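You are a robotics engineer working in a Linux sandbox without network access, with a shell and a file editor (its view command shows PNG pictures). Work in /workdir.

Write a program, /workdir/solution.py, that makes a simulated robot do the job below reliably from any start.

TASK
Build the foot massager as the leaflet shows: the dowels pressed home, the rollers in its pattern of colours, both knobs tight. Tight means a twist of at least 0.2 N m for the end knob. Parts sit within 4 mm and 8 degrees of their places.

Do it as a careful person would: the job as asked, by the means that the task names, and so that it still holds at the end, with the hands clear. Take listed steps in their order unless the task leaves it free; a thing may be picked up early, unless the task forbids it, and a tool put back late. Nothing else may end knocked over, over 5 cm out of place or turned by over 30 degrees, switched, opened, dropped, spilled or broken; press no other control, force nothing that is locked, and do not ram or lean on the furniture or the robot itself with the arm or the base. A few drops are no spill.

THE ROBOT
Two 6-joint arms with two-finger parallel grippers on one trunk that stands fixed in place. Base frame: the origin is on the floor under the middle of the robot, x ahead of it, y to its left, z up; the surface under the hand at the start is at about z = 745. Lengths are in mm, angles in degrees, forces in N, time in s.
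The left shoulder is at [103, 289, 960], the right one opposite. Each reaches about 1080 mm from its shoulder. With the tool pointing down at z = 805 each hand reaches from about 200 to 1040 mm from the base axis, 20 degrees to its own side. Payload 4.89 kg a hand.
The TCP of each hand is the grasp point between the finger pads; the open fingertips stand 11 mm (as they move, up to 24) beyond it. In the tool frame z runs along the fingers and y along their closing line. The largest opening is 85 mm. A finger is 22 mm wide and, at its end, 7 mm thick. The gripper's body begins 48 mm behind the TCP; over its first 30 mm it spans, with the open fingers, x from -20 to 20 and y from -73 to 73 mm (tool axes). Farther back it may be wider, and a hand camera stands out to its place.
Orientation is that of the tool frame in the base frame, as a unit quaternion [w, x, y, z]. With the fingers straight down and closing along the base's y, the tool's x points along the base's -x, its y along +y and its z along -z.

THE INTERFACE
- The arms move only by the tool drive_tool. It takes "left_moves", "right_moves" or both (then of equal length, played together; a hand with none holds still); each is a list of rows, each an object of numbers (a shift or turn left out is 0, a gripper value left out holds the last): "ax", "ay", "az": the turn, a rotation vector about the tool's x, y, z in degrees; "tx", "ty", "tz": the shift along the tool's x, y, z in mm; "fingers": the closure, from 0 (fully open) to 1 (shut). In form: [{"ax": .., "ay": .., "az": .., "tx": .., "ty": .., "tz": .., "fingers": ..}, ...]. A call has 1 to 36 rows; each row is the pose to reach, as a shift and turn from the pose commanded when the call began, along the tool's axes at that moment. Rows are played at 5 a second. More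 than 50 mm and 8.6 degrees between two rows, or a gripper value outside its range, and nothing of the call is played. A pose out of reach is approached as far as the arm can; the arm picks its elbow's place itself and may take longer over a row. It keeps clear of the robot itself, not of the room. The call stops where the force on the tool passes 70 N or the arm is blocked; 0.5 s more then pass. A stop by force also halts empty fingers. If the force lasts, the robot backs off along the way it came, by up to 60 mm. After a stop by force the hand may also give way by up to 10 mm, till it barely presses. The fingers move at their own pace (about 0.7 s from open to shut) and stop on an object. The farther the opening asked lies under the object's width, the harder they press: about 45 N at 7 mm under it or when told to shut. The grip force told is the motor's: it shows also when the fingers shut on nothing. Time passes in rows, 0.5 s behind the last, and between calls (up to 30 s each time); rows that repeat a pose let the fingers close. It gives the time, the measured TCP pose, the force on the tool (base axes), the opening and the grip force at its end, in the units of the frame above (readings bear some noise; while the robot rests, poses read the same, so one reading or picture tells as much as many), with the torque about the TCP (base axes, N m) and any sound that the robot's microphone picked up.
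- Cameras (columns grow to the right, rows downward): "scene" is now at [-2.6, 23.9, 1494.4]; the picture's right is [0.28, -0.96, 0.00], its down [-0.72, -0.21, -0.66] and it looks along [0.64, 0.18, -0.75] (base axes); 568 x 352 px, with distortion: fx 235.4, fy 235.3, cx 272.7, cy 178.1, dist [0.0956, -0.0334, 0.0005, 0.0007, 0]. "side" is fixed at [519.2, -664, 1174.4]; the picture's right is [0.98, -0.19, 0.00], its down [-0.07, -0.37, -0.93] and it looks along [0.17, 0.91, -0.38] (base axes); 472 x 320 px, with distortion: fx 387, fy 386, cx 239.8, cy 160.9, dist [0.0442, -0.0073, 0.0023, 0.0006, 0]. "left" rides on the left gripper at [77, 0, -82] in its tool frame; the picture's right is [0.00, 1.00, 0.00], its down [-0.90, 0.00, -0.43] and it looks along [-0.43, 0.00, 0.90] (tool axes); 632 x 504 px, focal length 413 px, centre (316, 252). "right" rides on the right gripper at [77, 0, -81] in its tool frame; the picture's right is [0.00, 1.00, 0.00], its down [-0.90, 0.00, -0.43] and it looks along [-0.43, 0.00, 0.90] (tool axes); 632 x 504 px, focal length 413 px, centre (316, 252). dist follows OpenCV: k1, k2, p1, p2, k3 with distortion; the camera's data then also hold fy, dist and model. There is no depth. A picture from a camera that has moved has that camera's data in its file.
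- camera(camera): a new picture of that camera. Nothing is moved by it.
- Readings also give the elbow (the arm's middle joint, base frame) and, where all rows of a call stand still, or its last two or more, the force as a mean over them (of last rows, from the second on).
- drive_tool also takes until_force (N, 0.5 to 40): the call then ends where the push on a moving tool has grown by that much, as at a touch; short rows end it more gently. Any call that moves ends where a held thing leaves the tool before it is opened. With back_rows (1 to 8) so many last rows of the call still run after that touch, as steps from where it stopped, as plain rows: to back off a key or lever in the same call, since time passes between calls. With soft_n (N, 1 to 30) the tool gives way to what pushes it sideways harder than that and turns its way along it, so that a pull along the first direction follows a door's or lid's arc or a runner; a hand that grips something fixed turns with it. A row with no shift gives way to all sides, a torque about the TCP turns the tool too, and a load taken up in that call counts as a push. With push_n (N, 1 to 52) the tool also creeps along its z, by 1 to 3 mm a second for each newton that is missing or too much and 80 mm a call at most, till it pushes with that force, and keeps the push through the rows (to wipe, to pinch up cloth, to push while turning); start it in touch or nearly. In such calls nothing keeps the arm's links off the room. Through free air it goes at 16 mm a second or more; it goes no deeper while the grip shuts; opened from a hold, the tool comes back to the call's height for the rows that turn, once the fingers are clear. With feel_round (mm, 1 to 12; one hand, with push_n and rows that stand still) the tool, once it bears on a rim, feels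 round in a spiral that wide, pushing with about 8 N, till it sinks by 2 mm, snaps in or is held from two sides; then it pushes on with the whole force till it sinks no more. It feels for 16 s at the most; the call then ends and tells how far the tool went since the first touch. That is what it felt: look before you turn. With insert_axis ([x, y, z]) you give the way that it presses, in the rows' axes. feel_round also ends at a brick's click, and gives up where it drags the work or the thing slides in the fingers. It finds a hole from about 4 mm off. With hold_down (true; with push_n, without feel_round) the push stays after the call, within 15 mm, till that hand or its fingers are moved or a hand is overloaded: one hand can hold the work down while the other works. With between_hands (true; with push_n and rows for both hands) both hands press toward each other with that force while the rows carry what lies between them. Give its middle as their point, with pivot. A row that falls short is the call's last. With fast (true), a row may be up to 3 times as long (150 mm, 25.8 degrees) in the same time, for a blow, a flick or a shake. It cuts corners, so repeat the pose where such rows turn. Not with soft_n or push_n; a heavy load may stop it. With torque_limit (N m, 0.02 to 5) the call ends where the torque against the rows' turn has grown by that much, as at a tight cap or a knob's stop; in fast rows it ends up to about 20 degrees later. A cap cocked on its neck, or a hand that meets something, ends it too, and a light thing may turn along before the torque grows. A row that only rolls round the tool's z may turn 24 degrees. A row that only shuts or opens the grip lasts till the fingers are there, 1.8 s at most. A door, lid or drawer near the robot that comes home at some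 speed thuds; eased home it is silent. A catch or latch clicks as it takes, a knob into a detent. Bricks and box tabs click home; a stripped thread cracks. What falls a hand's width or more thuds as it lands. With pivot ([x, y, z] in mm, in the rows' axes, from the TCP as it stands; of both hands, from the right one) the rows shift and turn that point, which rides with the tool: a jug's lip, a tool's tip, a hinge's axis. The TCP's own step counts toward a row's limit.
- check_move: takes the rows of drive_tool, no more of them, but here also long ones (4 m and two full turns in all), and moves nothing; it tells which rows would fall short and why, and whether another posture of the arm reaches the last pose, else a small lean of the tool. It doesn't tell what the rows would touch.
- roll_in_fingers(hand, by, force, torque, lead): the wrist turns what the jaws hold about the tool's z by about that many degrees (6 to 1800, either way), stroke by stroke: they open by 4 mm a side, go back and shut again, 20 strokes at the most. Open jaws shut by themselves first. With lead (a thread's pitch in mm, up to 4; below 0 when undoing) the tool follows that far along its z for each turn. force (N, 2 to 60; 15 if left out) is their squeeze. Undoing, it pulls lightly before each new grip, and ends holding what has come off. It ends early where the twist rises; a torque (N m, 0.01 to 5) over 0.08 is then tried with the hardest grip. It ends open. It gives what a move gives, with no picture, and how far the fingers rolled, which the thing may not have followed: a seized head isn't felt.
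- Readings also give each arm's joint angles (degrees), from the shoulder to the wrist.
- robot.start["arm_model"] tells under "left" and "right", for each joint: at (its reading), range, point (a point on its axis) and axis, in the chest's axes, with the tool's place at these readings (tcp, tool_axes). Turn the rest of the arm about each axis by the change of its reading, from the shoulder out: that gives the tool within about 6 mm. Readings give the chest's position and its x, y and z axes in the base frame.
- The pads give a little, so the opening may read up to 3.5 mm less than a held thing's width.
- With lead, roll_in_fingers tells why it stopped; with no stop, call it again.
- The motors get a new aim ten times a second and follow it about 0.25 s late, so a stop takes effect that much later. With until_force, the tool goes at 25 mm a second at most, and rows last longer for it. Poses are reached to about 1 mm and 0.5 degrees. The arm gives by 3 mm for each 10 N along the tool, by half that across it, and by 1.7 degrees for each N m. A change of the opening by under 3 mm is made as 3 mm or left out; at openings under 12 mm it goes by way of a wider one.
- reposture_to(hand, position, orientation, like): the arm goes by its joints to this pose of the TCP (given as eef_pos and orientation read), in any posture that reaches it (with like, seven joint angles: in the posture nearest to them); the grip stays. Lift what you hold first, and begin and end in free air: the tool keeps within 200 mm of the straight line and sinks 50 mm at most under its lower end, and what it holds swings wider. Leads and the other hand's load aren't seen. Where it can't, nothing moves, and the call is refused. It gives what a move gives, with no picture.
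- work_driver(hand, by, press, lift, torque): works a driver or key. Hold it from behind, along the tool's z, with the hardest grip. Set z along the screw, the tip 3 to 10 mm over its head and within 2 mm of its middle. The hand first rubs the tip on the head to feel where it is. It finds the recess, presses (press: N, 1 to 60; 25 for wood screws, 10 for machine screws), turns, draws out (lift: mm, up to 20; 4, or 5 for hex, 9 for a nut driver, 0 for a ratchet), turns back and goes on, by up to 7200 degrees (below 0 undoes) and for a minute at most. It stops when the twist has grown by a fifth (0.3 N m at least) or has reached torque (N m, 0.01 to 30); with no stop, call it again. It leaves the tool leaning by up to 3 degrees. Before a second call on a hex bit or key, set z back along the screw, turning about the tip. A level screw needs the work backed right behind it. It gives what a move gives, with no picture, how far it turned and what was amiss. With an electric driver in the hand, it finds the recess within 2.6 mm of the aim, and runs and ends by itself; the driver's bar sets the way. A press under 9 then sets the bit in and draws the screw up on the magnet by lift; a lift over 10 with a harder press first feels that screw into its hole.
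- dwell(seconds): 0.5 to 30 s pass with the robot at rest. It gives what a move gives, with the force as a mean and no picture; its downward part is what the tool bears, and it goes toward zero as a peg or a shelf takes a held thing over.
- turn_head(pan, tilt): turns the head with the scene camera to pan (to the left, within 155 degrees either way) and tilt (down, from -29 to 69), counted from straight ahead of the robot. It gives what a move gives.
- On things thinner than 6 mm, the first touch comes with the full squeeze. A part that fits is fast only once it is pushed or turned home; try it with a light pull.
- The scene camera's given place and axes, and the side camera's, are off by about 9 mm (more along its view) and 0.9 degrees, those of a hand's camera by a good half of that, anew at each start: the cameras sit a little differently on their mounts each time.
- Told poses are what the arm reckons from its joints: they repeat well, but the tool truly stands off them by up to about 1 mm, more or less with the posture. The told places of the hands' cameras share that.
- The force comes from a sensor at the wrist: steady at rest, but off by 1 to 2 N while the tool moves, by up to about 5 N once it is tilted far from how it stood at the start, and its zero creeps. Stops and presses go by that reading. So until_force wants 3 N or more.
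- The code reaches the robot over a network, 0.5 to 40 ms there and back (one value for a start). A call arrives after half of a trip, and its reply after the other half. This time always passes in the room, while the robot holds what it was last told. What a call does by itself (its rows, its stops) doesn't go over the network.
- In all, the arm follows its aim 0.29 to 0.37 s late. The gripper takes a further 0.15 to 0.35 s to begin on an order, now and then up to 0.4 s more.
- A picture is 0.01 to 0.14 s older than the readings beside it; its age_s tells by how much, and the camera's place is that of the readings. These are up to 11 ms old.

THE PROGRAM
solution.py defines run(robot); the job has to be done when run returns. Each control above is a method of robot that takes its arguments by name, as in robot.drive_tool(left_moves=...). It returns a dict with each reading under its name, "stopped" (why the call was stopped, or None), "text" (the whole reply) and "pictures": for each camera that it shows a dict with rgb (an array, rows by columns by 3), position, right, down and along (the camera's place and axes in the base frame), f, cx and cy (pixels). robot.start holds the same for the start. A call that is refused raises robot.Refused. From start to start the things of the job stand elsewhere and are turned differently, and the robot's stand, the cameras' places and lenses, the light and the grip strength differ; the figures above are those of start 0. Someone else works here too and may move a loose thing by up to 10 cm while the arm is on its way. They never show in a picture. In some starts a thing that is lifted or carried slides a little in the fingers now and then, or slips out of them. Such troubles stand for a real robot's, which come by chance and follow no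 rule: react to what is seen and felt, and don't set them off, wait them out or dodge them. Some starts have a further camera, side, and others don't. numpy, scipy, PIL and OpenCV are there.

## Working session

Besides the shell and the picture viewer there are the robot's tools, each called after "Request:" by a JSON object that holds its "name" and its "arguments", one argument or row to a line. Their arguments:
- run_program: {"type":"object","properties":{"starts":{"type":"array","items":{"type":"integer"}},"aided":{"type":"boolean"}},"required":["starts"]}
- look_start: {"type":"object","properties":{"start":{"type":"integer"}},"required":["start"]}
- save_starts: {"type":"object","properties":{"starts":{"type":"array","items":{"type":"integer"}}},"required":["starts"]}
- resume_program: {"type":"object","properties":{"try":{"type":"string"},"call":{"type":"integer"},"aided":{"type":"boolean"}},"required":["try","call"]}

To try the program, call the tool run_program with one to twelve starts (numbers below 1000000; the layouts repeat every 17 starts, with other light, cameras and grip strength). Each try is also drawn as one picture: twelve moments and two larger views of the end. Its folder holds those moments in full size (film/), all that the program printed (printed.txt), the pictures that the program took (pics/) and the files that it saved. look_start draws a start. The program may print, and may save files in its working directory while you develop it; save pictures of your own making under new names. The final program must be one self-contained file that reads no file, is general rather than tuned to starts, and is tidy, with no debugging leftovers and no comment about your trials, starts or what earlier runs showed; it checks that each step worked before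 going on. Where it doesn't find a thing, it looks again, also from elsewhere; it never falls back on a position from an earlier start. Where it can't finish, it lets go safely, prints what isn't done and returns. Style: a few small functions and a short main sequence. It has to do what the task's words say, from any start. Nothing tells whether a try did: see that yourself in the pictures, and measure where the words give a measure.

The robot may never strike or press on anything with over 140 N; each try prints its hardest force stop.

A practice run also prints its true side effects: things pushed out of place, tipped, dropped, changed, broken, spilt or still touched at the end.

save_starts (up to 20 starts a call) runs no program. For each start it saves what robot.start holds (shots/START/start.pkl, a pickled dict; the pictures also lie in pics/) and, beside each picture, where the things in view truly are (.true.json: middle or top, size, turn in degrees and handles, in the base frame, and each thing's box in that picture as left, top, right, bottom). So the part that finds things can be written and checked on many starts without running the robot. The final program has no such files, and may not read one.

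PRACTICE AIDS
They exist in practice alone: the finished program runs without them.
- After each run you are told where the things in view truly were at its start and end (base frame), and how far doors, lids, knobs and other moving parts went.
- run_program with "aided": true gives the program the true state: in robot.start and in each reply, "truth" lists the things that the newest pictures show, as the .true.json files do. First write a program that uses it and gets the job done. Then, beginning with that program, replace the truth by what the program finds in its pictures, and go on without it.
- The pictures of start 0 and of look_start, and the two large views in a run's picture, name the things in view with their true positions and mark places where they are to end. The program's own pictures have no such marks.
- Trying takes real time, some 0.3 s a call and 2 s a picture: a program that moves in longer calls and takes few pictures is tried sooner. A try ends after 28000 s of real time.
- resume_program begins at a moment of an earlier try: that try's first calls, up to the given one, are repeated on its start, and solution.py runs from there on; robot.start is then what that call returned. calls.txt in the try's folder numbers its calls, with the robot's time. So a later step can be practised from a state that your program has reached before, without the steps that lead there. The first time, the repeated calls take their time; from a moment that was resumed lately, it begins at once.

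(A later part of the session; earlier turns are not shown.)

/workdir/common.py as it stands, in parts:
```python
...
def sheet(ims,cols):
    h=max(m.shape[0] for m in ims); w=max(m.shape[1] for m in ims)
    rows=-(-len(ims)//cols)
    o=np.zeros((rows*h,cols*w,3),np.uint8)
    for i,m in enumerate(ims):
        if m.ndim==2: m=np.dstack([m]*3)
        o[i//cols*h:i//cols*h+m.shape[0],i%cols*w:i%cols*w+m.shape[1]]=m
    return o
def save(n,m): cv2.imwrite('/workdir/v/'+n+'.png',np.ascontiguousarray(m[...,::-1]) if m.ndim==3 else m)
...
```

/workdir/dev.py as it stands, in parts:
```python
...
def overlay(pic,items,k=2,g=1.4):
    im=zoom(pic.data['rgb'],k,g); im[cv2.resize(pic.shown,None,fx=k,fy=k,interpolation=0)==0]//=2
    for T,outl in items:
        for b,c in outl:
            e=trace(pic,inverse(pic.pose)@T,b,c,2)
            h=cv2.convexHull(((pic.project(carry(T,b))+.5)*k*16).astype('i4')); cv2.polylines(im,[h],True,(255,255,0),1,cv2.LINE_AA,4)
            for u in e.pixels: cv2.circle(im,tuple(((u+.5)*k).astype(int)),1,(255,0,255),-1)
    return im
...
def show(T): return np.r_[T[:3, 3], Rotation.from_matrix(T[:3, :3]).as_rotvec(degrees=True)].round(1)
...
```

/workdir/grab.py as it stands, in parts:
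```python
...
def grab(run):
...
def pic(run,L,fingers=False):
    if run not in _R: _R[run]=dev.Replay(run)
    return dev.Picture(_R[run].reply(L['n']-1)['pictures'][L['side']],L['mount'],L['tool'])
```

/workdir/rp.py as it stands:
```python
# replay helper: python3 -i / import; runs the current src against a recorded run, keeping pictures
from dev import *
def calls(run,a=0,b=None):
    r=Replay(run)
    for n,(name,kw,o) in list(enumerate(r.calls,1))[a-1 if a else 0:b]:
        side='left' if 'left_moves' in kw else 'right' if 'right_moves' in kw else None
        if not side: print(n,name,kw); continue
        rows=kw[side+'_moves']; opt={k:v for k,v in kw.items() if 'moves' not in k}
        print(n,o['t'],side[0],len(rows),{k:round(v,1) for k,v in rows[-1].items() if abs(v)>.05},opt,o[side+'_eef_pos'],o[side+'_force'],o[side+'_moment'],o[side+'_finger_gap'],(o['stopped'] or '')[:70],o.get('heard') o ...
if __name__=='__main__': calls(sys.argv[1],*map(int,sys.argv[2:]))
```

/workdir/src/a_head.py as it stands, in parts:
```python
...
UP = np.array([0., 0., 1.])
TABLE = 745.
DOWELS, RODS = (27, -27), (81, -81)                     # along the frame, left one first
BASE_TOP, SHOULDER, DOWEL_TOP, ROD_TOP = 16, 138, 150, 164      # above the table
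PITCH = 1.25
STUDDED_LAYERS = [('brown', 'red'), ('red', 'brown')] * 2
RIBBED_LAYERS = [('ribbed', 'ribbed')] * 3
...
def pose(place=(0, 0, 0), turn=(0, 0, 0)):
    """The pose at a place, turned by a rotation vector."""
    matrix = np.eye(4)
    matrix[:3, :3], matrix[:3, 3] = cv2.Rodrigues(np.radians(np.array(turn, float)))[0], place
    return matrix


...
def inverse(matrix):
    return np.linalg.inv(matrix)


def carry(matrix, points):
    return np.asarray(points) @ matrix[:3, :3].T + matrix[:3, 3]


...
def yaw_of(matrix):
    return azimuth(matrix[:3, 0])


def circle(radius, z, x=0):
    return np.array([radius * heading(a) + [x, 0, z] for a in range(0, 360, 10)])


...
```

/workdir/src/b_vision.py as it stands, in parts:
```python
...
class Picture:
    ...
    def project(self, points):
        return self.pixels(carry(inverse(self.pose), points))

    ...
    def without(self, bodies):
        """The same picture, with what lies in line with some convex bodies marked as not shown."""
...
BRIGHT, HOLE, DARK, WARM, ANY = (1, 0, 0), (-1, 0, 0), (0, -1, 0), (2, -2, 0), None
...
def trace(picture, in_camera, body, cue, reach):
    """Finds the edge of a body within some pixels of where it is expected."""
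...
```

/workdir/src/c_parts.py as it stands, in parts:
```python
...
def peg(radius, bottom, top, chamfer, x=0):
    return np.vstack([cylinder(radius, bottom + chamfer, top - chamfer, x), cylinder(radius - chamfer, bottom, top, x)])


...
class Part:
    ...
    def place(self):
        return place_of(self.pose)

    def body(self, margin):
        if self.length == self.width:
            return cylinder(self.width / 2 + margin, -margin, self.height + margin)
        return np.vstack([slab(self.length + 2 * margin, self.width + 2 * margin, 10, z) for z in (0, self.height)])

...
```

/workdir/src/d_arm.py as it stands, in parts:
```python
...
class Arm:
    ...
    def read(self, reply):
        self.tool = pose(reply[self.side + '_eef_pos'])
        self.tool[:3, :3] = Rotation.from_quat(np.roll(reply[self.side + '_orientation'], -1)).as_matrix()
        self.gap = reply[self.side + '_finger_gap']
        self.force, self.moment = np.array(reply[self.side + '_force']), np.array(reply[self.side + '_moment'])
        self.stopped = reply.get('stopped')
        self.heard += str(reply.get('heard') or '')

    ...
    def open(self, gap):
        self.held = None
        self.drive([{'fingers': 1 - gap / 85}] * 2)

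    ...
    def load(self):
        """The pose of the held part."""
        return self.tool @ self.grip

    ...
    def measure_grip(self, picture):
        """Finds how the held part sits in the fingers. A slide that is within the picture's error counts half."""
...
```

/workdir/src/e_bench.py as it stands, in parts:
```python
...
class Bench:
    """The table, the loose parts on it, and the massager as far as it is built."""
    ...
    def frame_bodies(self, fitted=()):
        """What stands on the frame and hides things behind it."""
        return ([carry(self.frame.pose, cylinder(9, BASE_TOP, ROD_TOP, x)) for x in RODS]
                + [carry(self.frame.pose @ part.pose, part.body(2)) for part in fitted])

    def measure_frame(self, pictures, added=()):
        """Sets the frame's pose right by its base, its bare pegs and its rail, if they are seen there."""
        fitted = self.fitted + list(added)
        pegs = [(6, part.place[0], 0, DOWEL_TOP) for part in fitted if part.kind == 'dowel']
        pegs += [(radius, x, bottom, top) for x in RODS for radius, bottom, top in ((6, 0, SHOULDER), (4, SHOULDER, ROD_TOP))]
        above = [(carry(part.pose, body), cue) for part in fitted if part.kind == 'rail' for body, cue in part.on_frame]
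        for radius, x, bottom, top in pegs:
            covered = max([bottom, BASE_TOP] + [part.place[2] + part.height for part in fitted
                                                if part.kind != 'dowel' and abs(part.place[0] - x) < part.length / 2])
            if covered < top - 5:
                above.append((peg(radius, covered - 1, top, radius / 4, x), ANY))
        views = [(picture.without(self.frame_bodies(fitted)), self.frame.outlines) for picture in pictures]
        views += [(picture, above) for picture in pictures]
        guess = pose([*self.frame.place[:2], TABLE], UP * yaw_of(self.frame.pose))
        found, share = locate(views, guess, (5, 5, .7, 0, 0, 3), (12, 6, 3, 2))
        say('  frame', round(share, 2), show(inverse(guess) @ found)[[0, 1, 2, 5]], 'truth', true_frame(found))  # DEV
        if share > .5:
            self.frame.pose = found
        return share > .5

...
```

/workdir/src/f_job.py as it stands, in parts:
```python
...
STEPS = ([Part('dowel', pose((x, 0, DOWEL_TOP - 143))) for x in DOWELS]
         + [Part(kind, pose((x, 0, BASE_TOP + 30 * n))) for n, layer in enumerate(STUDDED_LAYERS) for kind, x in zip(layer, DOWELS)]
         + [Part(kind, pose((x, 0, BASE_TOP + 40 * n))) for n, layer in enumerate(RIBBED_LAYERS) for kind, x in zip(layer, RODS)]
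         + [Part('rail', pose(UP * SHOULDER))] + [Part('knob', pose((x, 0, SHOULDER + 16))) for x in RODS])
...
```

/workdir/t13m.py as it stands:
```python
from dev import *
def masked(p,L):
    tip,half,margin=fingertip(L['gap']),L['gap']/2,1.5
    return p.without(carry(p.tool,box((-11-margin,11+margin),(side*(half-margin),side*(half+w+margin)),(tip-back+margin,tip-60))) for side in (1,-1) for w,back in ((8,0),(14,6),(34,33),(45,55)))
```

View /workdir/v/a.png

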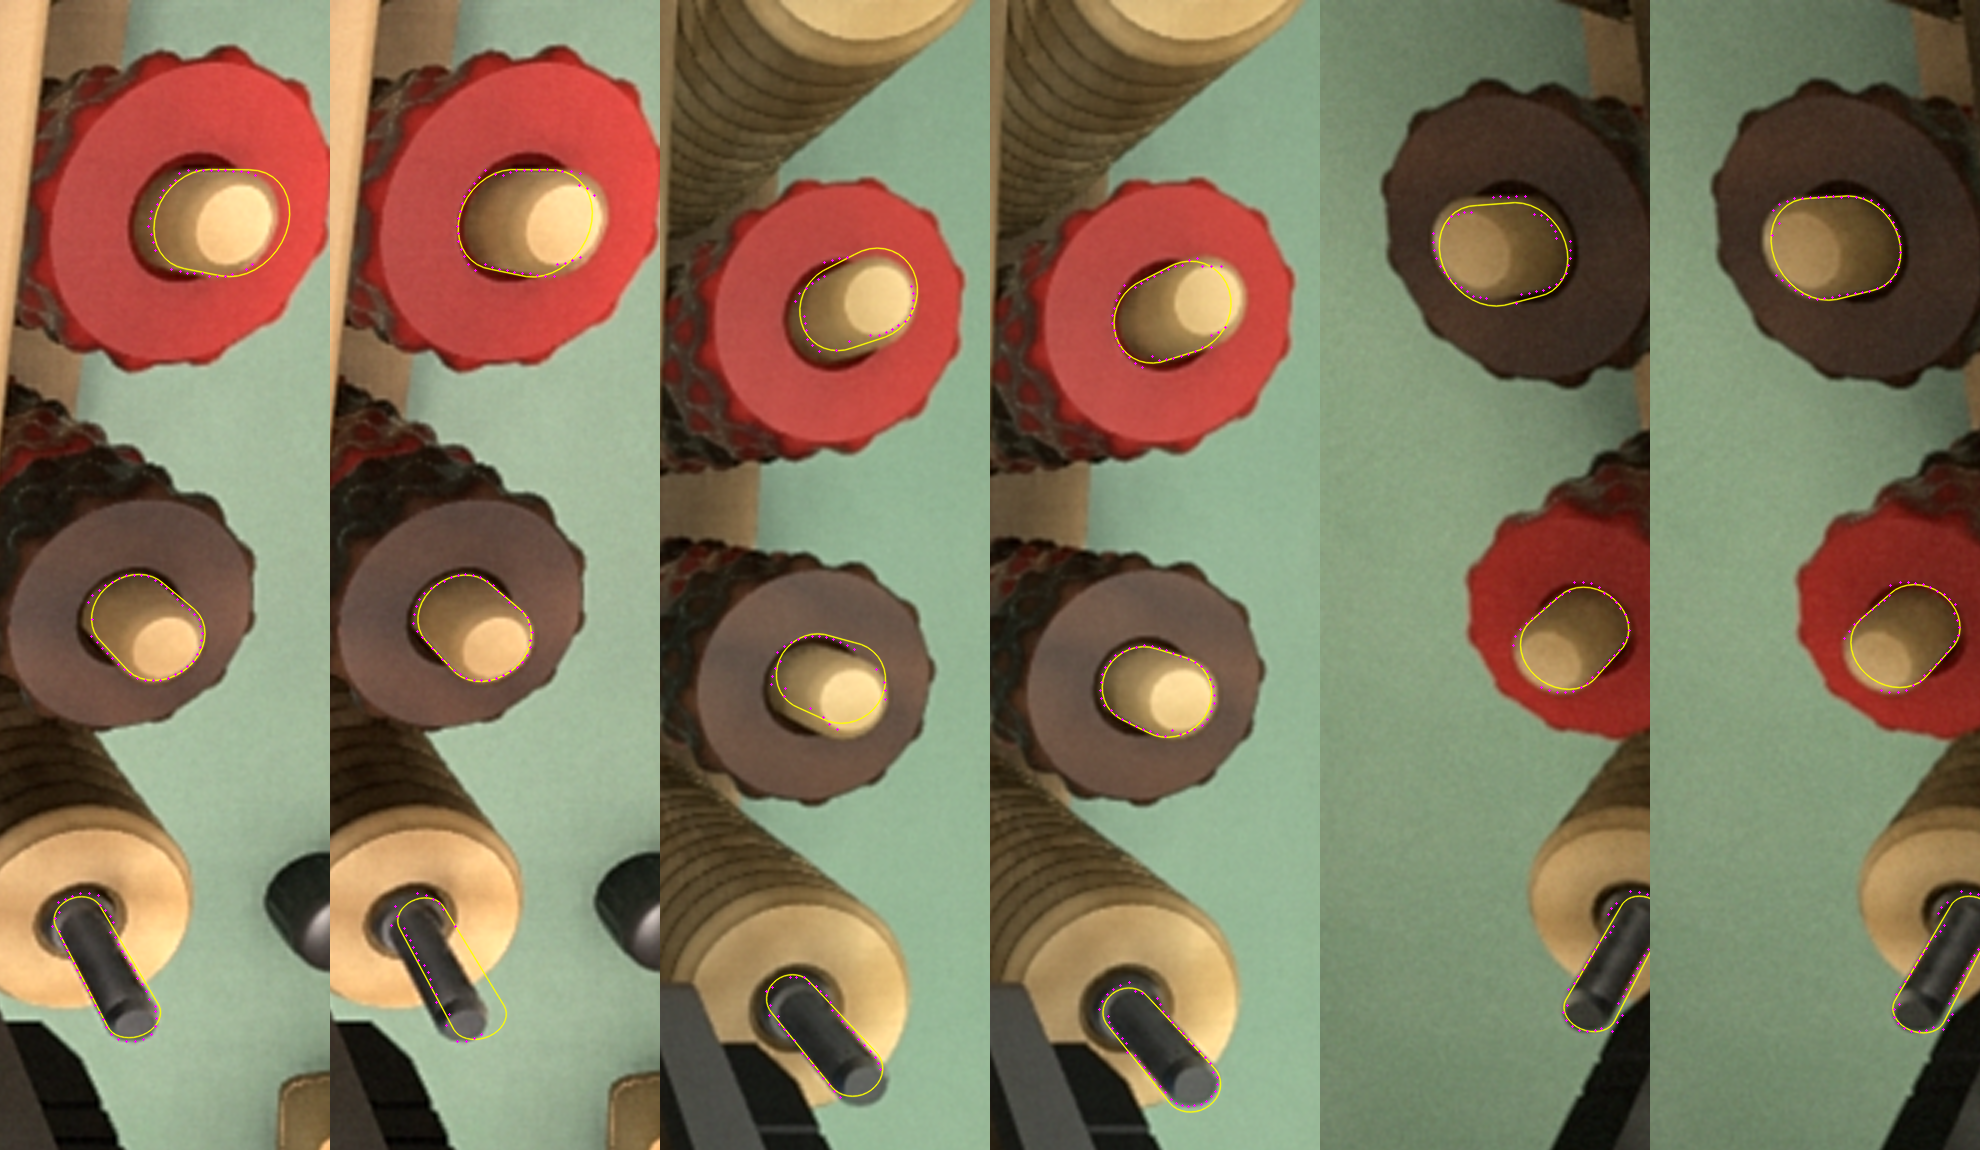

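```bash
cd /workdir; cat > t22.py <<'E'
# offline: frame fit over recorded looks
import dev
from dev import *
from grab import grab,pic
from t13m import masked
dev.say=lambda *a:None
def cases(run):
    Ls=grab(run); out=[]
    for i,L in enumerate(Ls[:-1]):
        if L['frame'] is None or L['fn'] not in('aim','view'): continue
        if L['fn']=='view' and (L['tool'][2,3]>TABLE+300): continue
        p=masked(pic(run,L),L)
        if L['held']:
            p=p.without([carry(L['tool']@Ls[i+1]['grip'] if Ls[i+1]['side']==L['side'] else L['tool']@L['grip'],Part(L['held'],pose()).body(2))])
        n=len(L['fitted']); fitted=STEPS[:n+(L['fn']=='view' and Ls[i-1]['fn']=='aim')]
        tr=[t for t in L['truth'] if 'frame' in t['name']]
        out.append((L,p,fitted,tr[0] if tr else None))
    return out
def measure(p,fitted,F):
    b=Bench.__new__(Bench); b.frame=Part('frame',F); b.fitted=list(fitted)
    got=[]; dev.say=lambda *a:got.append(a)
    ok=b.measure_frame(p if isinstance(p,list) else [p]); return b.frame.pose,got[-1][1]
if __name__=='__main__':
    rng=np.random.default_rng(0)
    for run in sys.argv[1:]:
        C=cases(run); print(run); E=[]
        for L,p,fitted,t in C:
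            if not t: continue
            yaw=t['yaw']+180*round((yaw_of(L['frame'])-t['yaw'])/180)
            T=pose([*t['centre'][:2],TABLE],UP*yaw)
            row=[]
            for k in range(2):
                F,sh=measure(p,fitted,L['frame']@pose(rng.normal(size=3)*[1.5,1.5,0],UP*rng.normal()*.7) if k else L['frame'])
                row.append(np.r_[show(inverse(T)@F)[[0,1,2,5]],sh])
            E.append((len(fitted),L['side'][0],L['fn'][0],*row))
        for e in E:
            if e[0]>=9: print(*e)
E
python3 - <<'E'
import re
s=open('/workdir/src/e_bench.py').read()
a=s.index("    def measure_frame"); b=s.index("        views = [(picture.without(self.frame_bodies(fitted))")
s=s[:a]+'''    def measure_frame(self, pictures, added=()):
        """Sets the frame's pose right by its base and by what is uppermost on each peg, if they are seen there."""
        fitted, above = self.fitted + list(added), []
        for x in DOWELS + RODS:
            stack = [part for part in fitted if part.kind == 'rail' or part.place[0] == x]
            covers = [part for part in stack if part.kind != 'dowel']
            covered = max([BASE_TOP] + [part.place[2] + part.height for part in covers])
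            above += [(carry(part.pose, body), cue) for part in covers[-1:] if part.kind != 'knob' for body, cue in part.on_frame]
            pegs = [(6, covered, SHOULDER), (TIP, max(covered, SHOULDER), ROD_TOP)] if x in RODS else [(6, covered, DOWEL_TOP)] * bool(stack)
            above += [(peg(radius, bottom - 1, top, radius / 4, x), ANY) for radius, bottom, top in pegs if top - bottom > 20]
            if x in DOWELS and stack and covered < DOWEL_TOP:
                above.append((circle(4, DOWEL_TOP, x), BRIGHT))
'''+s[b:]
open('/workdir/src/e_bench.py','w').write(s)
s=open('/workdir/src/a_head.py').read()
s=s.replace("PITCH = 1.25\n","PITCH, TIP = 1.25, 3.4\n")
open('/workdir/src/a_head.py','w').write(s)
E
time python3 t22.py 016_start9 016_start12 016_start1
```

```text
016_start9
9 l v [-1.2   1.2  -0.9  -0.4   0.82] [-1.2   1.2  -0.9  -0.4   0.83]
9 l a [-1.   1.9  0.5 -0.   0.8] [-1.    1.8   0.5  -0.1   0.81]
10 l v [-1.6   1.    1.1  -0.3   0.65] [-1.6   1.    1.   -0.3   0.65]
10 l a [-1.5   0.8  -0.5  -0.4   0.73] [-1.5   0.8  -0.5  -0.4   0.72]
11 l v [-1.6   0.9   0.   -0.4   0.78] [-1.6   0.9   0.   -0.3   0.78]
11 l a [-1.6   1.1   0.3  -0.6   0.82] [-1.6   1.1   0.4  -0.5   0.82]
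12 l v [-1.5   1.3   1.2  -0.4   0.73] [-1.5   1.3   1.2  -0.4   0.73]
12 l a [-1.8   1.5  -0.7  -0.6   0.69] [-1.8   1.5  -0.7  -0.6   0.69]
13 l v [-1.5   1.1   0.2  -0.4   0.73] [-1.5   1.1   0.2  -0.4   0.72]
13 r a [-0.3   1.8   0.2  -0.6   0.76] [-0.3   1.9   0.3  -0.5   0.77]
14 r v [ 0.1   1.3  -0.1   0.5   0.75] [ 0.1   1.3  -0.1   0.5   0.76]
14 l a [-1.4   0.3   0.5   0.5   0.65] [-1.4   0.3   0.5   0.5   0.63]
15 l v [-1.6  1.2  0.3 -0.2  0.8] [-1.6   1.2   0.3  -0.2   0.78]
15 l a [-1.9   1.8   0.6  -0.1   0.69] [-1.8  1.5  0.6 -0.3  0.7]
16 l v [-2.6  1.8  0.5  0.4  0.6] [-2.6   1.7   0.5   0.3   0.59]
16 l a [-1.7   1.9   1.4  -0.2   0.64] [-1.7   1.9   1.4  -0.2   0.65]
016_start12
9 l v [-1.5   1.6   0.1   0.3   0.76] [-1.4   1.6   0.2   0.3   0.75]
9 l a [-1.5   1.3   0.2   0.1   0.81] [-1.5   1.3   0.2   0.1   0.81]
10 l v [-1.4   1.5  -0.4   0.7   0.69] [-1.4   1.5  -0.4   0.7   0.69]
10 l a [-1.5   2.4   1.9  -0.2   0.73] [-1.5   2.3   1.9  -0.2   0.72]
11 l v [-1.9   2.3   1.    0.4   0.71] [-1.8   2.3   1.1   0.4   0.69]
11 l a [-1.7  2.1 -0.2  0.5  0.8] [-1.5  2.  -0.1  0.5  0.8]
12 l v [-1.2   1.5  -0.9   0.8   0.75] [-1.2   1.5  -0.9   0.8   0.75]
12 l a [-1.2  1.5  1.7  0.   0.7] [-1.2  1.6  1.7  0.   0.7]
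13 l v [-0.9   1.6   1.1   0.4   0.67] [-0.9   1.6   1.1   0.4   0.67]
13 l a [-3.1   2.2  -0.3  -0.2   0.59] [-3.   2.2 -0.3 -0.3  0.6]
14 l v [-1.5   1.2  -0.9  -0.2   0.62] [-1.6   2.7  -0.8   0.9   0.62]
14 l a [ 0.2   1.6   0.8  -0.3   0.58] [ 0.1  1.6  0.7 -0.3  0.6]
15 l v [-0.9   1.7   1.    0.2   0.72] [-0.9   1.8   1.    0.2   0.74]
15 r a [-1.3   1.4   0.    0.1   0.67] [-1.3   1.4  -0.1   0.1   0.66]
16 r v [-0.5   1.3  -0.6  -0.1   0.68] [-0.5   1.3  -0.6  -0.1   0.68]
16 l a [-2.3   1.8   0.9   0.3   0.76] [-2.3   1.8   0.9   0.3   0.76]
016_start1
9 r v [-0.6   0.4   0.8   0.6   0.77] [-0.6   0.4   0.8   0.5   0.77]
9 r a [-0.4   0.6   0.9   0.8   0.66] [-0.5   0.6   0.9   0.9   0.66]
10 r v [-0.8   0.8   0.5   0.4   0.67] [-0.8   0.8   0.5   0.4   0.67]
10 r a [-0.2   0.2  -1.1   0.7   0.84] [-0.2   0.3  -0.9   0.6   0.84]
11 r v [ 0.4  -0.2  -0.8   0.8   0.77] [ 0.4  -0.3  -1.    0.9   0.79]
11 r a [-0.3   1.2  -1.5   0.8   0.65] [-0.3   1.2  -1.5   0.8   0.65]
12 r v [ 0.    0.7  -0.1   0.5   0.68] [ 0.    0.7  -0.2   0.4   0.67]
12 r a [ 0.   -0.1  -1.2   0.8   0.73] [ 0.   -0.   -1.3   0.7   0.73]
13 r v [-0.1  -0.3  -1.7   1.    0.71] [-0.2  -0.   -1.3   0.8   0.72]
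13 r a [-1.5   0.9  -0.1   0.4   0.65] [-1.5   0.9  -0.1   0.4   0.64]
14 r v [-0.6  0.7 -0.3  0.5  0.7] [-0.6   0.7  -0.4   0.5   0.71]
14 r a [-0.6   0.4  -1.5   0.5   0.79] [-0.6  0.4 -1.5  0.5  0.8]
15 r v [ 0.1   0.   -1.2   0.7   0.75] [ 0.    0.1  -1.    0.6   0.75]
15 r a [-1.2   0.6  -0.6   0.2   0.66] [-1.2   0.6  -0.6   0.2   0.65]
16 r v [-0.4   0.6   0.1   0.5   0.77] [-0.4   0.6   0.1   0.4   0.77]
16 r a [-1.7   1.2   1.6   0.3   0.69] [-1.7   1.3   1.6   0.3   0.68]
17 r v [-0.7   0.2  -0.7   0.1   0.98] [-0.7   0.2  -0.7   0.1   0.98]
17 r a [-0.5  1.5 -1.6  0.   0.9] [-0.5  1.5 -1.6  0.   0.9]
18 r v [ 0.2  -0.7  -1.2   0.3   0.88] [ 0.2  -0.7  -1.2   0.3   0.88]
18 r a [ 0.4  -0.4  -1.4   0.5   0.92] [ 0.4  -0.4  -1.4   0.5   0.92]
real	0m11.671s
user	0m11.177s
sys	0m0.628s
```

```bash
cd /workdir; cat > t23.py <<'E'
from t22 import *
ims=[]
for run,want in (('016_start12',[(13,'aim'),(14,'aim'),(14,'view'),(16,'aim')]),('016_start9',[(16,'view'),(14,'view')])):
    for L,p,fitted,t in cases(run):
        if (len(fitted),L['fn']) in want:
            V=[]; ol=dev.locate
            def loc(views,*a): V.append(views); return ol(views,*a)
            dev.locate=loc
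            F,sh=measure(p,fitted,L['frame']); dev.locate=ol
            (p0,o0),(p1,o1)=V[0]
            im=overlay(p1,[(F,o1)],k=2,g=1.4)
            for b,c in o0:
                e=trace(p0,inverse(p0.pose)@F,b,c,2)
                for u in e.pixels: cv2.circle(im,tuple(((u+.5)*2).astype(int)),1,(0,0,255),-1)
            u=p.project(carry(F,[[0,0,120]]))[0]*2
            x0=int(np.clip(u[0]-330,0,632*2-660)); ims.append(im[:800,x0:x0+660])
save('a',sheet(ims,3))
E
python3 t23.py
```

```text
(no output)
```

View /workdir/v/a.png

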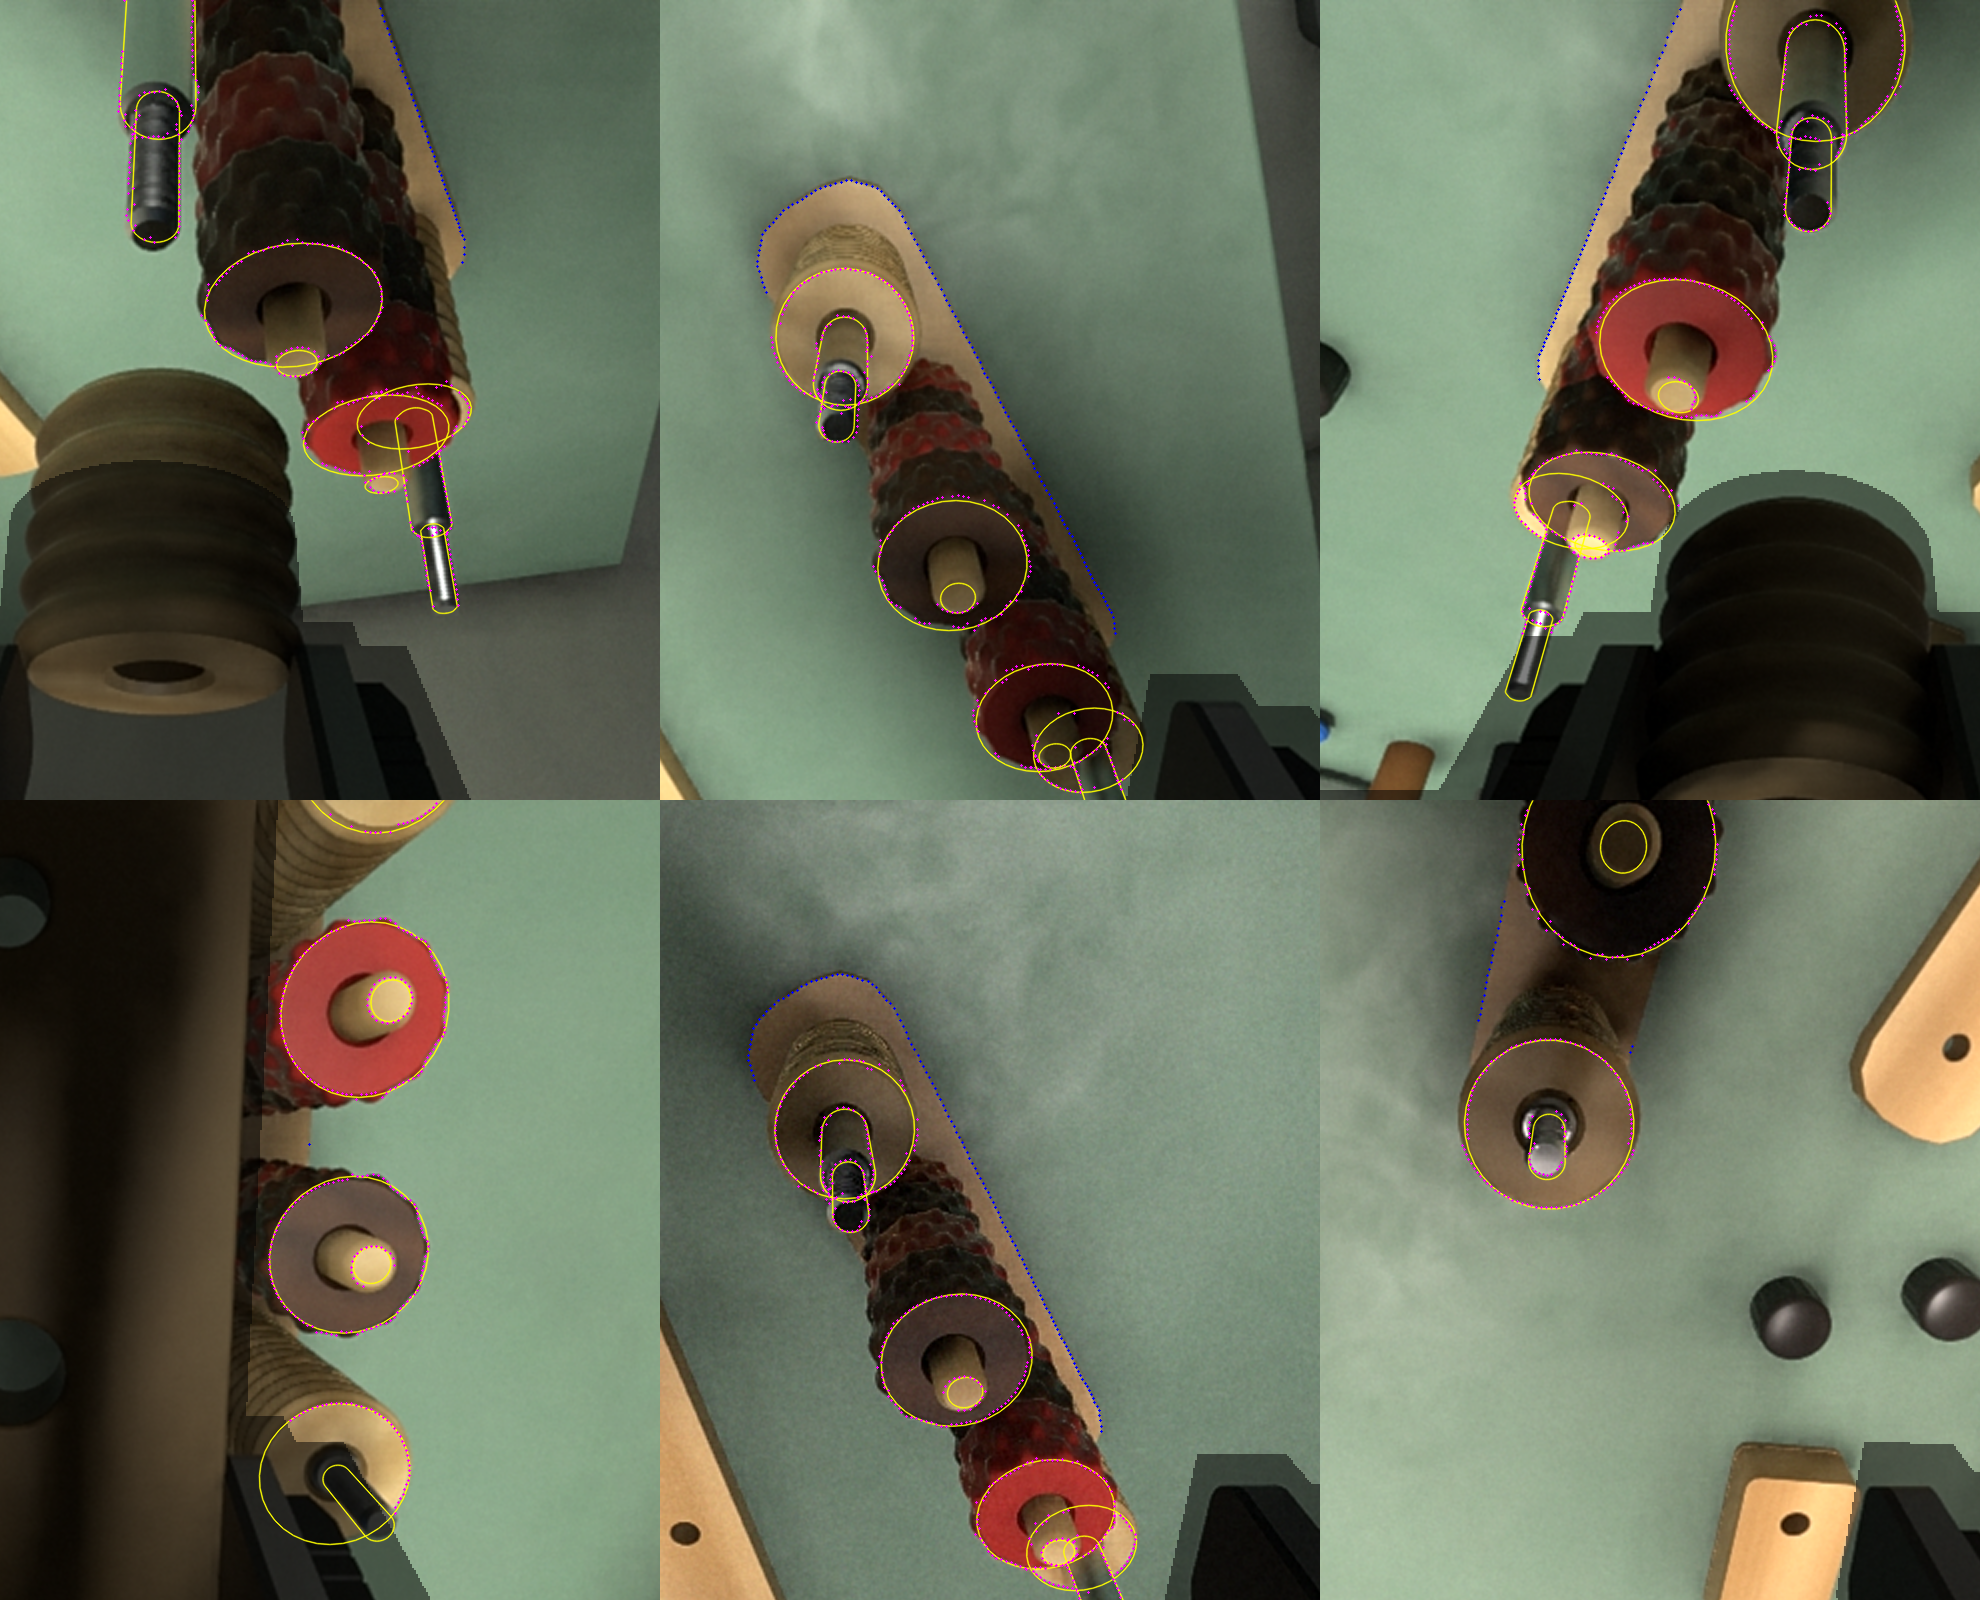

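```bash
cd /workdir; sed -n '/STEP ribbed/,/STEP rail/p' runs/016_start12/log.txt | cut -c1-170; grep -n -B8 -A22 "SETBACK 130" runs/016_start12/log.txt | cut -c1-170; grep -h "  try" runs/016_start{1,9,12}/log.txt | grep -v "(0, 0, 0)" | cut -c1-150 | head -30
```

```text
STEP ribbed [81.  0. 16.] call 268 t 441.0
 cost [ 0. 26.]
 pick ribbed [615.53  99.53 745.  ] left [-15.  -0.]
  seen 0.99 [-0.21 -0.97  0.  ] brown
  gap 38.9 [-0.1  0.6 -0.7 -0.1 -0.1  0.1]
  grip ribbed 0.98 [ 1.4 -1.2 -0.4 -0.2  0.1 -0. ]
  frame 0.71 [ 0.1  1.4 -0.5 -0.6] truth [-2.3 -1.4 -0.2]
 put [-50.  -0.] at [699.98 208.4  830.52]
  try (0, 0, 0) [-0.09 -0.15 81.47] False [ 0.7 -0.8 -2.8 -0.4 -0.2 -0.4] z 83.2 [ 0.2 -0.8 -0.2]
  frame 0.7 [-0.3 -0.3 -0.   0.7] truth [-1.9 -1.7  0.5]
  on 0.71 [-1.5 -0.1 -0.1  0.   0.   0. ]
STEP ribbed [-81.   0.  16.] call 285 t 470.4
 cost [ 0. 25.]
 pick ribbed [661.91 303.02 745.  ] left [ 0. -0.]
  seen 1.0 [0.14 1.14 0.  ] brown
  gap 38.5 [-0.   0.4 -0.4  0.2  0.1  0.2]
  grip ribbed 1.0 [ 2.3 -0.3 -0.1 -0.6  0.1 -0. ]
  frame 0.86 [ 0.2 -0.2  0.1 -0.1] truth [-1.8 -1.4  0.4]
 put [-50.  -0.] at [728.82  48.93 831.08]
  try (0, 0, 0) [ 0.3   0.01 82.08] False [-0.  -0.1 -3.  -0.5 -0.1 -0. ] z 83.0 [0.5 0.5 0.6]
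  frame 0.84 [-0.9  0.6 -0.9  0.5] truth [-1.1 -1.4  0.8]
  on 0.62 [0.  0.2 0.  0.  0.  0. ]
STEP ribbed [81.  0. 56.] call 302 t 499.5
 cost [ 0. 14.]
 pick ribbed [705.3  -91.72 745.  ] left [-30.  -0.]
  seen 0.99 [-0.08 -1.17  0.  ] wood
  gap 38.9 [-0.1  0.7 -0.3  0.4 -0.   0.1]
  grip ribbed 0.99 [ 1.2 -0.3 -0.4 -0.2  0.1 -0. ]
  frame 0.76 [ 0.4  0.2 -0.7 -0.8] truth [-1.5 -1.   0.1]
 put [-49.  -0.] at [699.39 207.78 830.31]
  try (0, 0, 0) [ 0.4  -0.01 82.47] False [-0.3 -0.  -3.2  0.1 -0.2  0. ] z 82.8 [1.9 1.  0.3]
  frame 0.75 [ 0.5 -0.2  0.1  0.4] truth [-1.4 -0.4  0.5]
  on 0.64 [-0.9 -0.4  0.7  0.   0.   0. ]
STEP ribbed [-81.   0.  56.] call 320 t 530.0
 cost [18. 22.]
 pick ribbed [980.88  83.53 745.  ] left [-15. -35.]
  seen 0.92 [-0.36 -0.43  0.  ] wood
  gap 38.5 [ 0.4 -0.5 -0.1 -0.1 -0.2  0. ]
  grip ribbed 0.31 [ 1.   1.  -4.   0.1  2.6  0. ]
  frame 0.66 [-1.7  0.2 -1.3 -0.4] truth [-1.3 -2.2  0.1]
 put [ 70. -35.] at [727.86  47.06 799.68]
  try (0, 0, 0) [  0.07   0.35 112.74] True [ 0.1 -0.5 20.1 -0.1 -0.1  0.1] z 76.1 [2.1 0.8 1.7]
  frame 0.73 [-0.5 -0.2 -0.6 -0.2] truth [-1.  -1.7 -0.2]
  on 0.81 [-0.  -0.2  0.2  0.   0.  -0. ]
STEP ribbed [81.  0. 96.] call 337 t 562.6
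 cost [13. 12.]
 pick ribbed [893.73 464.76 745.  ] left [ 75. -21.]
  seen 0.86 [-0.76  0.08  0.  ] wood
  gap 38.9 [-0.5 -0.7 -0.6 -0.1  0.  -0.1]
  grip ribbed 0.85 [ 4.5 -0.6 -0.1 -0.   0.9  0. ]
  frame 0.69 [ 2.3  0.3  0.  -0.1] truth [-1.6  0.5 -0.3]
 put [-50. -21.] at [699.68 208.34 841.03]
  try (0, 0, 0) [ 0.12 -0.4  71.47] False [ 0.9  0.3 -0.4 -0.2 -0.  -0. ] z 95.6 [-0.2 -1.1  5.1]
  frame 0.77 [-0.6 -0.  -0.1  0.6] truth [-1.5 -1.1  0.3]
  on 0.75 [-0.1 -0.6  0.5  0.   0.  -0. ]
STEP ribbed [-81.   0.  96.] call 354 t 593.9
 cost [22. 21.]
 pick ribbed [1019.47 -178.58  745.  ] right [ 15. -28.]
  seen 1.0 [0.85 0.11 0.  ] wood
  gap 38.5 [-0.   0.6 -0.5  0.2  0.1  0. ]
  grip ribbed 0.9 [ 2.1  0.9 -0.6  0.1  0.7  0. ]
  frame 0.77 [-0.4 -0.4 -0.6 -0.2] truth [-1.  -1.4  0. ]
 put [ 70. -28.] at [728.07  47.8  840.36]
  try (0, 0, 0) [ 0.43 -0.09 72.81] False [ 0.1 -0.1  0.6  0.1 -0.3  0.1] z 96.6 [-1.3  2.8  8.8]
  frame 0.85 [ 0.4 -0.1 -1.8 -0.1] truth [-1.  -1.  -0.1]
  on 0.78 [ 0.9 -0.5 -1.8  0.   0.  -0. ]
STEP rail [  0.   0. 138.] call 373 t 630.2
51-  frame 0.82 [-0.5 -0.  -0.3  0. ] truth [-1.1 -1.5  0.2]
52-  on 0.79 [-0.6  0.1  0.3  0.   0.   0. ]
53-STEP red [27.  0. 46.] call 122 t 201.6
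54- cost [ 5. 23.]
55- pick red [838.48 -26.88 745.  ] right [15. -7.]
56-  seen 0.83 [-0.23 -0.07  0.  ] red
57-  gap 38.2 [-0.2  0.1 -0.1  0.4  0.1  0.1]
58-   ! 130 221 drive_tool None stopped in row 4 (right hand): the held thing left the tool; the commanded pose is now the measured one
59:SETBACK 130 a red part slipped out of the fingers
60-  frame 0.81 [-1.3  0.5  1.7 -0. ] truth [-1.5 -1.6  0.2]
61-  survey {'rail': 1, 'stand': 1, 'ribbed': 7, 'red': 3, 'brown': 3, 'knob': 2}
62-  frame 0.84 [ 1.  -1.1 -0.6  0.1] truth [-0.6 -0.4  0.2]
63-  on 0.16 [0.7 0.  0.  0.  0.  0. ]
64- cost [ 4. 18.]
65- pick red [ 716.99 -220.21  745.  ] right [ 0. -7.]
66-  seen 0.83 [0.44 0.32 0.  ] red
67-  gap 38.5 [-0.1 -0.5 -0.  -0.1 -0.2  0.3]
68-  grip red 0.84 [ 0.7  0.6 -0.8  0.1  0.1 -0. ]
69-  frame 0.88 [-0.7  0.5  0.5 -0.2] truth [-1.  -1.3  0.1]
70- put [55. -7.] at [710.27 155.32 831.53]
71-  try (0, 0, 0) [ 0.33 -0.13 68.8 ] False [-0.1  0.1 -3.3 -0.2  0.2 -0.1] z 82.7 [0.4 0.6 0.7]
72-  frame 0.85 [ 0.9 -0.4 -1.   0.2] truth [-0.8 -0.3  0.3]
73-  on 0.77 [ 0.3 -0.6  0.4  0.   0.  -0. ]
74-STEP brown [-27.   0.  46.] call 178 t 289.9
75- cost [ 2. 17.]
76- pick brown [ 803.31 -260.18  745.  ] right [ 0. -0.]
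77-  seen 0.81 [1.01 0.27 0.  ] brown
78-  gap 38.5 [-0.  -0.4  0.2  0.  -0.1  0. ]
79-  grip brown 0.75 [ 0.2  0.7 -0.5 -0.  -0.1 -0. ]
80-  frame 0.83 [ 0.1  0.3 -0.2 -0.2] truth [-1.1 -0.3  0.1]
81- put [55. -0.] at [719.62 103.09 830.84]
  try [2. 0. 0.] [ 1.89 -0.42 29.73] False [ 1.7 -0.6 -1.1 -0.1 -0.1  0.1] z 136.9 [ 1.1 -1.2  2.6]
  try [2. 0. 0.] [ 1.61 -0.02 30.57] True [ 1.9  0.4 25.3  0.3 -0.5 -0.4] z 163.3 [-0.4 -0.1  0. ]
  try [-2.  0.  0.] [-2.11 -0.16 30.06] True [-1.8  0.5 25.5  0.5 -0.4 -0.2] z 163.5 [-0.3  0.5  0. ]
  try [1.   1.73 0.  ] [ 0.32  2.07 29.67] True [ 0.9  2.8 25.4  0.6 -0.5 -0.5] z 163.4 [-0.2  0.2 -0.7]
  try [-1.   -1.73  0.  ] [-1.19 -1.61 30.09] True [-0.3 -1.6 16.7  0.7  0.4 -0.1] z 154.7 [-0.4 -2.3 -2.3]
  try [-1.    1.73  0.  ] [-0.84  1.63 29.99] True [-0.9  1.5 16.8  0.3  0.4 -0. ] z 154.8 [-0.4 -1.2 -0.1]
  try [ 1.   -1.73  0.  ] [ 1.13 -2.16 29.09] True [ 1.  -1.6 17.   0.3  0.4 -0. ] z 155.0 [ 1.2  0.6 -0.4]
  try [2. 0. 0.] [ 1.67 -0.18 29.95] True [ 2.1 -0.1 27.3 -0.1  0.  -0.3] z 165.3 [1.4 0.4 0.5]
  try [-2.  0.  0.] [-1.94 -0.01 30.04] True [-1.7  0.1 26.6 -0.1  0.2  0.1] z 164.6 [0.8 0.7 1.1]
  try [1.   1.73 0.  ] [ 0.95  2.47 30.15] True [ 1.4  2.  27.1  0.5 -0.1  0.2] z 165.1 [1.3 0.4 0.6]
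  try [-1.   -1.73  0.  ] [-1.21 -2.25 29.84] True [-1.3 -2.5 27.  -0.1 -0.2 -0.2] z 165.0 [0.9 0.  1.5]
  try [-1.    1.73  0.  ] [-1.5   1.81 29.85] True [-1.8  1.9 26.8 -0.1  0.1 -0.5] z 164.8 [0.8 0.9 1.3]
  try [ 1.   -1.73  0.  ] [ 1.35 -2.19 30.25] True [ 1.1 -1.8 26.8  0.  -0.1  0.2] z 164.8 [0.8 0.6 0.5]
```

```bash
cd /workdir; python3 rp.py 016_start1 417 429 | cut -c1-230;  python3 rp.py 016_start1 480 493 | cut -c1-230; python3 rp.py 016_start12 126 131 | cut -c1-230; cat runs/016_start1/printed.txt | head -30
```

```text
417 697.9 r 2 {'fingers': 0.5} {} [730.3, -276.0, 924.9] [0.1, 0.0, -0.4] [0.0, 0.04, 0.04] 40.3  
418 701.4 r 14 {'az': np.float64(-319.9)} {} [730.2, -275.9, 920.6] [0.2, 0.2, -0.5] [-0.03, 0.05, 0.04] 40.3  
419 702.4 r 2 {'tx': 0.4, 'ty': -0.3, 'tz': -5.3, 'ax': -0.1, 'ay': 0.2} {} [731.2, -275.1, 925.6] [0.2, 0.5, -0.7] [-0.08, 0.06, 0.02] 40.3  
420 704.0 r 2 {'fingers': 1.0} {} [731.0, -275.5, 925.7] [0.8, 0.4, -0.7] [-0.05, 0.1, 0.07] 28.5  
421 706.9 r 36 {'az': 320.0} {'push_n': 10, 'torque_limit': 0.15} [731.2, -275.2, 925.3] [0.8, 0.9, -0.4] [0.06, -0.04, -0.24] 28.5 stopped in row 12 (right hand): the torque grew by the amount asked; t 
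422 708.3 r 2 {'fingers': 0.5} {} [731.2, -275.3, 925.3] [0.3, 0.2, -0.6] [-0.05, 0.06, 0.03] 40.3  
423 709.7 r 4 {'az': np.float64(72.9)} {} [731.2, -275.4, 925.3] [0.5, 0.5, -0.7] [-0.09, 0.1, 0.07] 40.3  
424 710.7 r 2 {'tx': 0.5, 'ty': -0.4, 'tz': -0.6, 'ax': -0.2} {} [730.3, -276.3, 925.5] [0.1, 0.5, -0.7] [-0.09, 0.04, 0.08] 40.3  
425 712.3 r 2 {'fingers': 1.0} {} [730.4, -275.9, 925.6] [0.3, 2.6, 0.5] [-0.16, 0.18, -0.01] 28.9  
426 714.1 r 6 {} {'push_n': 14} [730.5, -276.0, 925.5] [-3.1, 0.8, 13.3] [0.1, 0.0, -0.01] 28.9  
427 715.2 r 34 {'az': 40.0} {'push_n': 14, 'torque_limit': 0.33} [730.6, -275.9, 925.5] [-0.7, 0.9, 0.8] [-0.03, 0.02, -0.25] 28.9 stopped in row 3 (right hand): the torque grew by the amount asked; th 
428 716.6 r 2 {'fingers': 0.5} {} [731.2, -276.4, 925.3] [0.1, 0.2, -0.2] [-0.05, 0.04, 0.05] 42.2  
429 717.9 r 3 {'tx': -0.2, 'ty': 0.2, 'tz': -59.7} {} [730.8, -276.3, 984.7] [0.6, 0.1, -0.7] [-0.05, 0.08, 0.01] 42.2  
480 847.1 r 36 {'az': 320.0} {'push_n': 10, 'torque_limit': 0.15} [619.1, -391.0, 923.8] [0.4, 2.3, 10.3] [-0.02, 0.18, 0.08] 28.5  
481 849.0 r 2 {'fingers': 0.5} {} [619.1, -390.9, 923.8] [0.2, 0.3, -0.8] [-0.06, 0.04, 0.05] 40.3  
482 852.4 r 14 {'az': np.float64(-319.8)} {} [618.0, -391.0, 920.7] [-0.5, 0.3, 6.8] [0.0, 0.12, -0.05] 40.7  
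483 853.4 r 2 {'tx': 0.1, 'ty': -0.5, 'tz': -4.9, 'ay': 0.1} {} [618.9, -390.2, 923.4] [0.6, 0.4, -0.9] [-0.04, 0.09, 0.04] 40.3  
484 854.8 r 2 {'fingers': 1.0} {} [618.2, -390.6, 923.3] [-1.8, -1.3, -0.6] [-0.11, 0.08, 0.03] 28.9  
485 857.6 r 36 {'az': 320.0} {'push_n': 10, 'torque_limit': 0.15} [618.8, -390.6, 923.3] [0.2, 0.2, -0.4] [0.05, 0.03, -0.18] 28.5 stopped in row 12 (right hand): the torque grew by the amount asked; t 
486 859.0 r 2 {'fingers': 0.5} {} [618.8, -390.6, 923.3] [0.2, 0.3, -1.1] [-0.05, 0.04, 0.04] 40.3  
487 860.4 r 4 {'az': np.float64(74.4)} {} [618.9, -390.6, 923.4] [0.3, 0.3, -0.8] [-0.02, 0.04, 0.03] 40.3  
488 861.4 r 2 {'tx': 0.5, 'ty': -0.1, 'tz': -2.2, 'ax': -0.2, 'ay': -0.4} {} [618.9, -390.7, 925.4] [0.2, 0.4, -0.8] [-0.05, 0.04, 0.04] 40.3  
489 862.8 r 2 {'fingers': 1.0} {} [618.8, -390.9, 925.5] [0.3, -0.7, -0.5] [-0.31, 0.17, 0.05] 28.9  
490 864.6 r 6 {} {'push_n': 14} [618.9, -391.0, 925.5] [-3.2, 0.3, 15.3] [0.05, 0.06, 0.04] 28.9  
491 866.0 r 34 {'az': 40.0} {'push_n': 14, 'torque_limit': 0.33} [618.8, -390.9, 925.5] [0.5, -0.4, -0.2] [0.18, -0.15, -0.01] 28.9 stopped in row 3 (right hand): the torque grew by the amount asked; th 
492 867.5 r 2 {'fingers': 0.5} {} [618.7, -390.9, 925.4] [0.5, 0.2, -0.7] [-0.02, 0.06, 0.04] 41.4  
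493 868.7 r 3 {'tx': -0.6, 'ty': 0.1, 'tz': -59.6} {} [619.0, -390.8, 984.7] [0.2, 0.3, -0.8] [-0.04, 0.03, 0.04] 41.4  
126 camera {'camera': 'right'}
127 216.0 r 4 {'tx': 12.7, 'ty': -0.5, 'tz': 89.6, 'ax': 0.2, 'ay': 0.1, 'az': -0.1} {'until_force': 6} [837.1, -27.2, 777.6] [-0.6, 0.6, 0.6] [-0.1, -0.09, 0.02] 55.1  
128 218.2 r 2 {'fingers': 1.0} {} [836.9, -27.2, 777.6] [-0.4, 1.0, 0.5] [-0.16, -0.06, 0.0] 38.2  
129 219.5 r 3 {'tx': -3.7, 'ty': -0.2, 'tz': -29.8} {} [836.5, -27.4, 807.3] [-0.3, 0.3, -0.2] [-0.05, -0.07, 0.0] 38.2  
130 220.9 r 6 {'tx': -22.0, 'ty': -1.1, 'tz': -176.3} {} [836.8, -28.3, 942.2] [-0.5, 0.3, 0.4] [-0.04, -0.09, 0.0] 0.0 stopped in row 4 (right hand): the held thing left the tool; the comma 
131 222.3 r 2 {'fingers': 0.9} {} [836.8, -28.3, 942.1] [-0.7, 0.4, 0.3] [-0.06, -0.14, 0.01] 11.9  
```

```bash
cd /workdir; cat > t24.py <<'E'
from t22 import *
def held_looks(run,kinds):
    Ls=grab(run)
    return [L for L in Ls if L['held'] in kinds and L['fn']=='aim']
def arm_for(L):
    a=Arm.__new__(Arm); a.tool=L['tool']; a.grip=L['grip'].copy(); a.held=Part(L['held'],pose()); a.gap=L['gap']; return a
if __name__=='__main__':
    dev.say=print
    ims=[]
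    for run in ('016_start9','016_start12','016_start1'):
        for L in held_looks(run,['rail'])[:1]+([l for l in held_looks(run,['ribbed'])][3:5] if run.endswith('12') else []):
            p=masked(pic(run,L),L); a=arm_for(L); a.measure_grip(p)
            im=overlay(p,[(a.load(),a.held.in_hand)],k=2,g=2.2); ims.append(im[:,280:1000])
    save('a',sheet(ims,3))
E
python3 t24.py
```

```text
  grip rail 0.82 [ 3.2 -1.2 -0.3  0.2 -0.3  0.1]
  grip rail 0.5 [ 2.4  0.2  0.7  0.  -1.1  0.3]
  grip ribbed 0.31 [ 1.   1.  -4.   0.1  2.6  0. ]
  grip ribbed 0.85 [ 4.5 -0.6 -0.1 -0.   0.9  0. ]
  grip rail 0.62 [ 0.3 -0.5 -2.   0.  -0.2  0.1]
```

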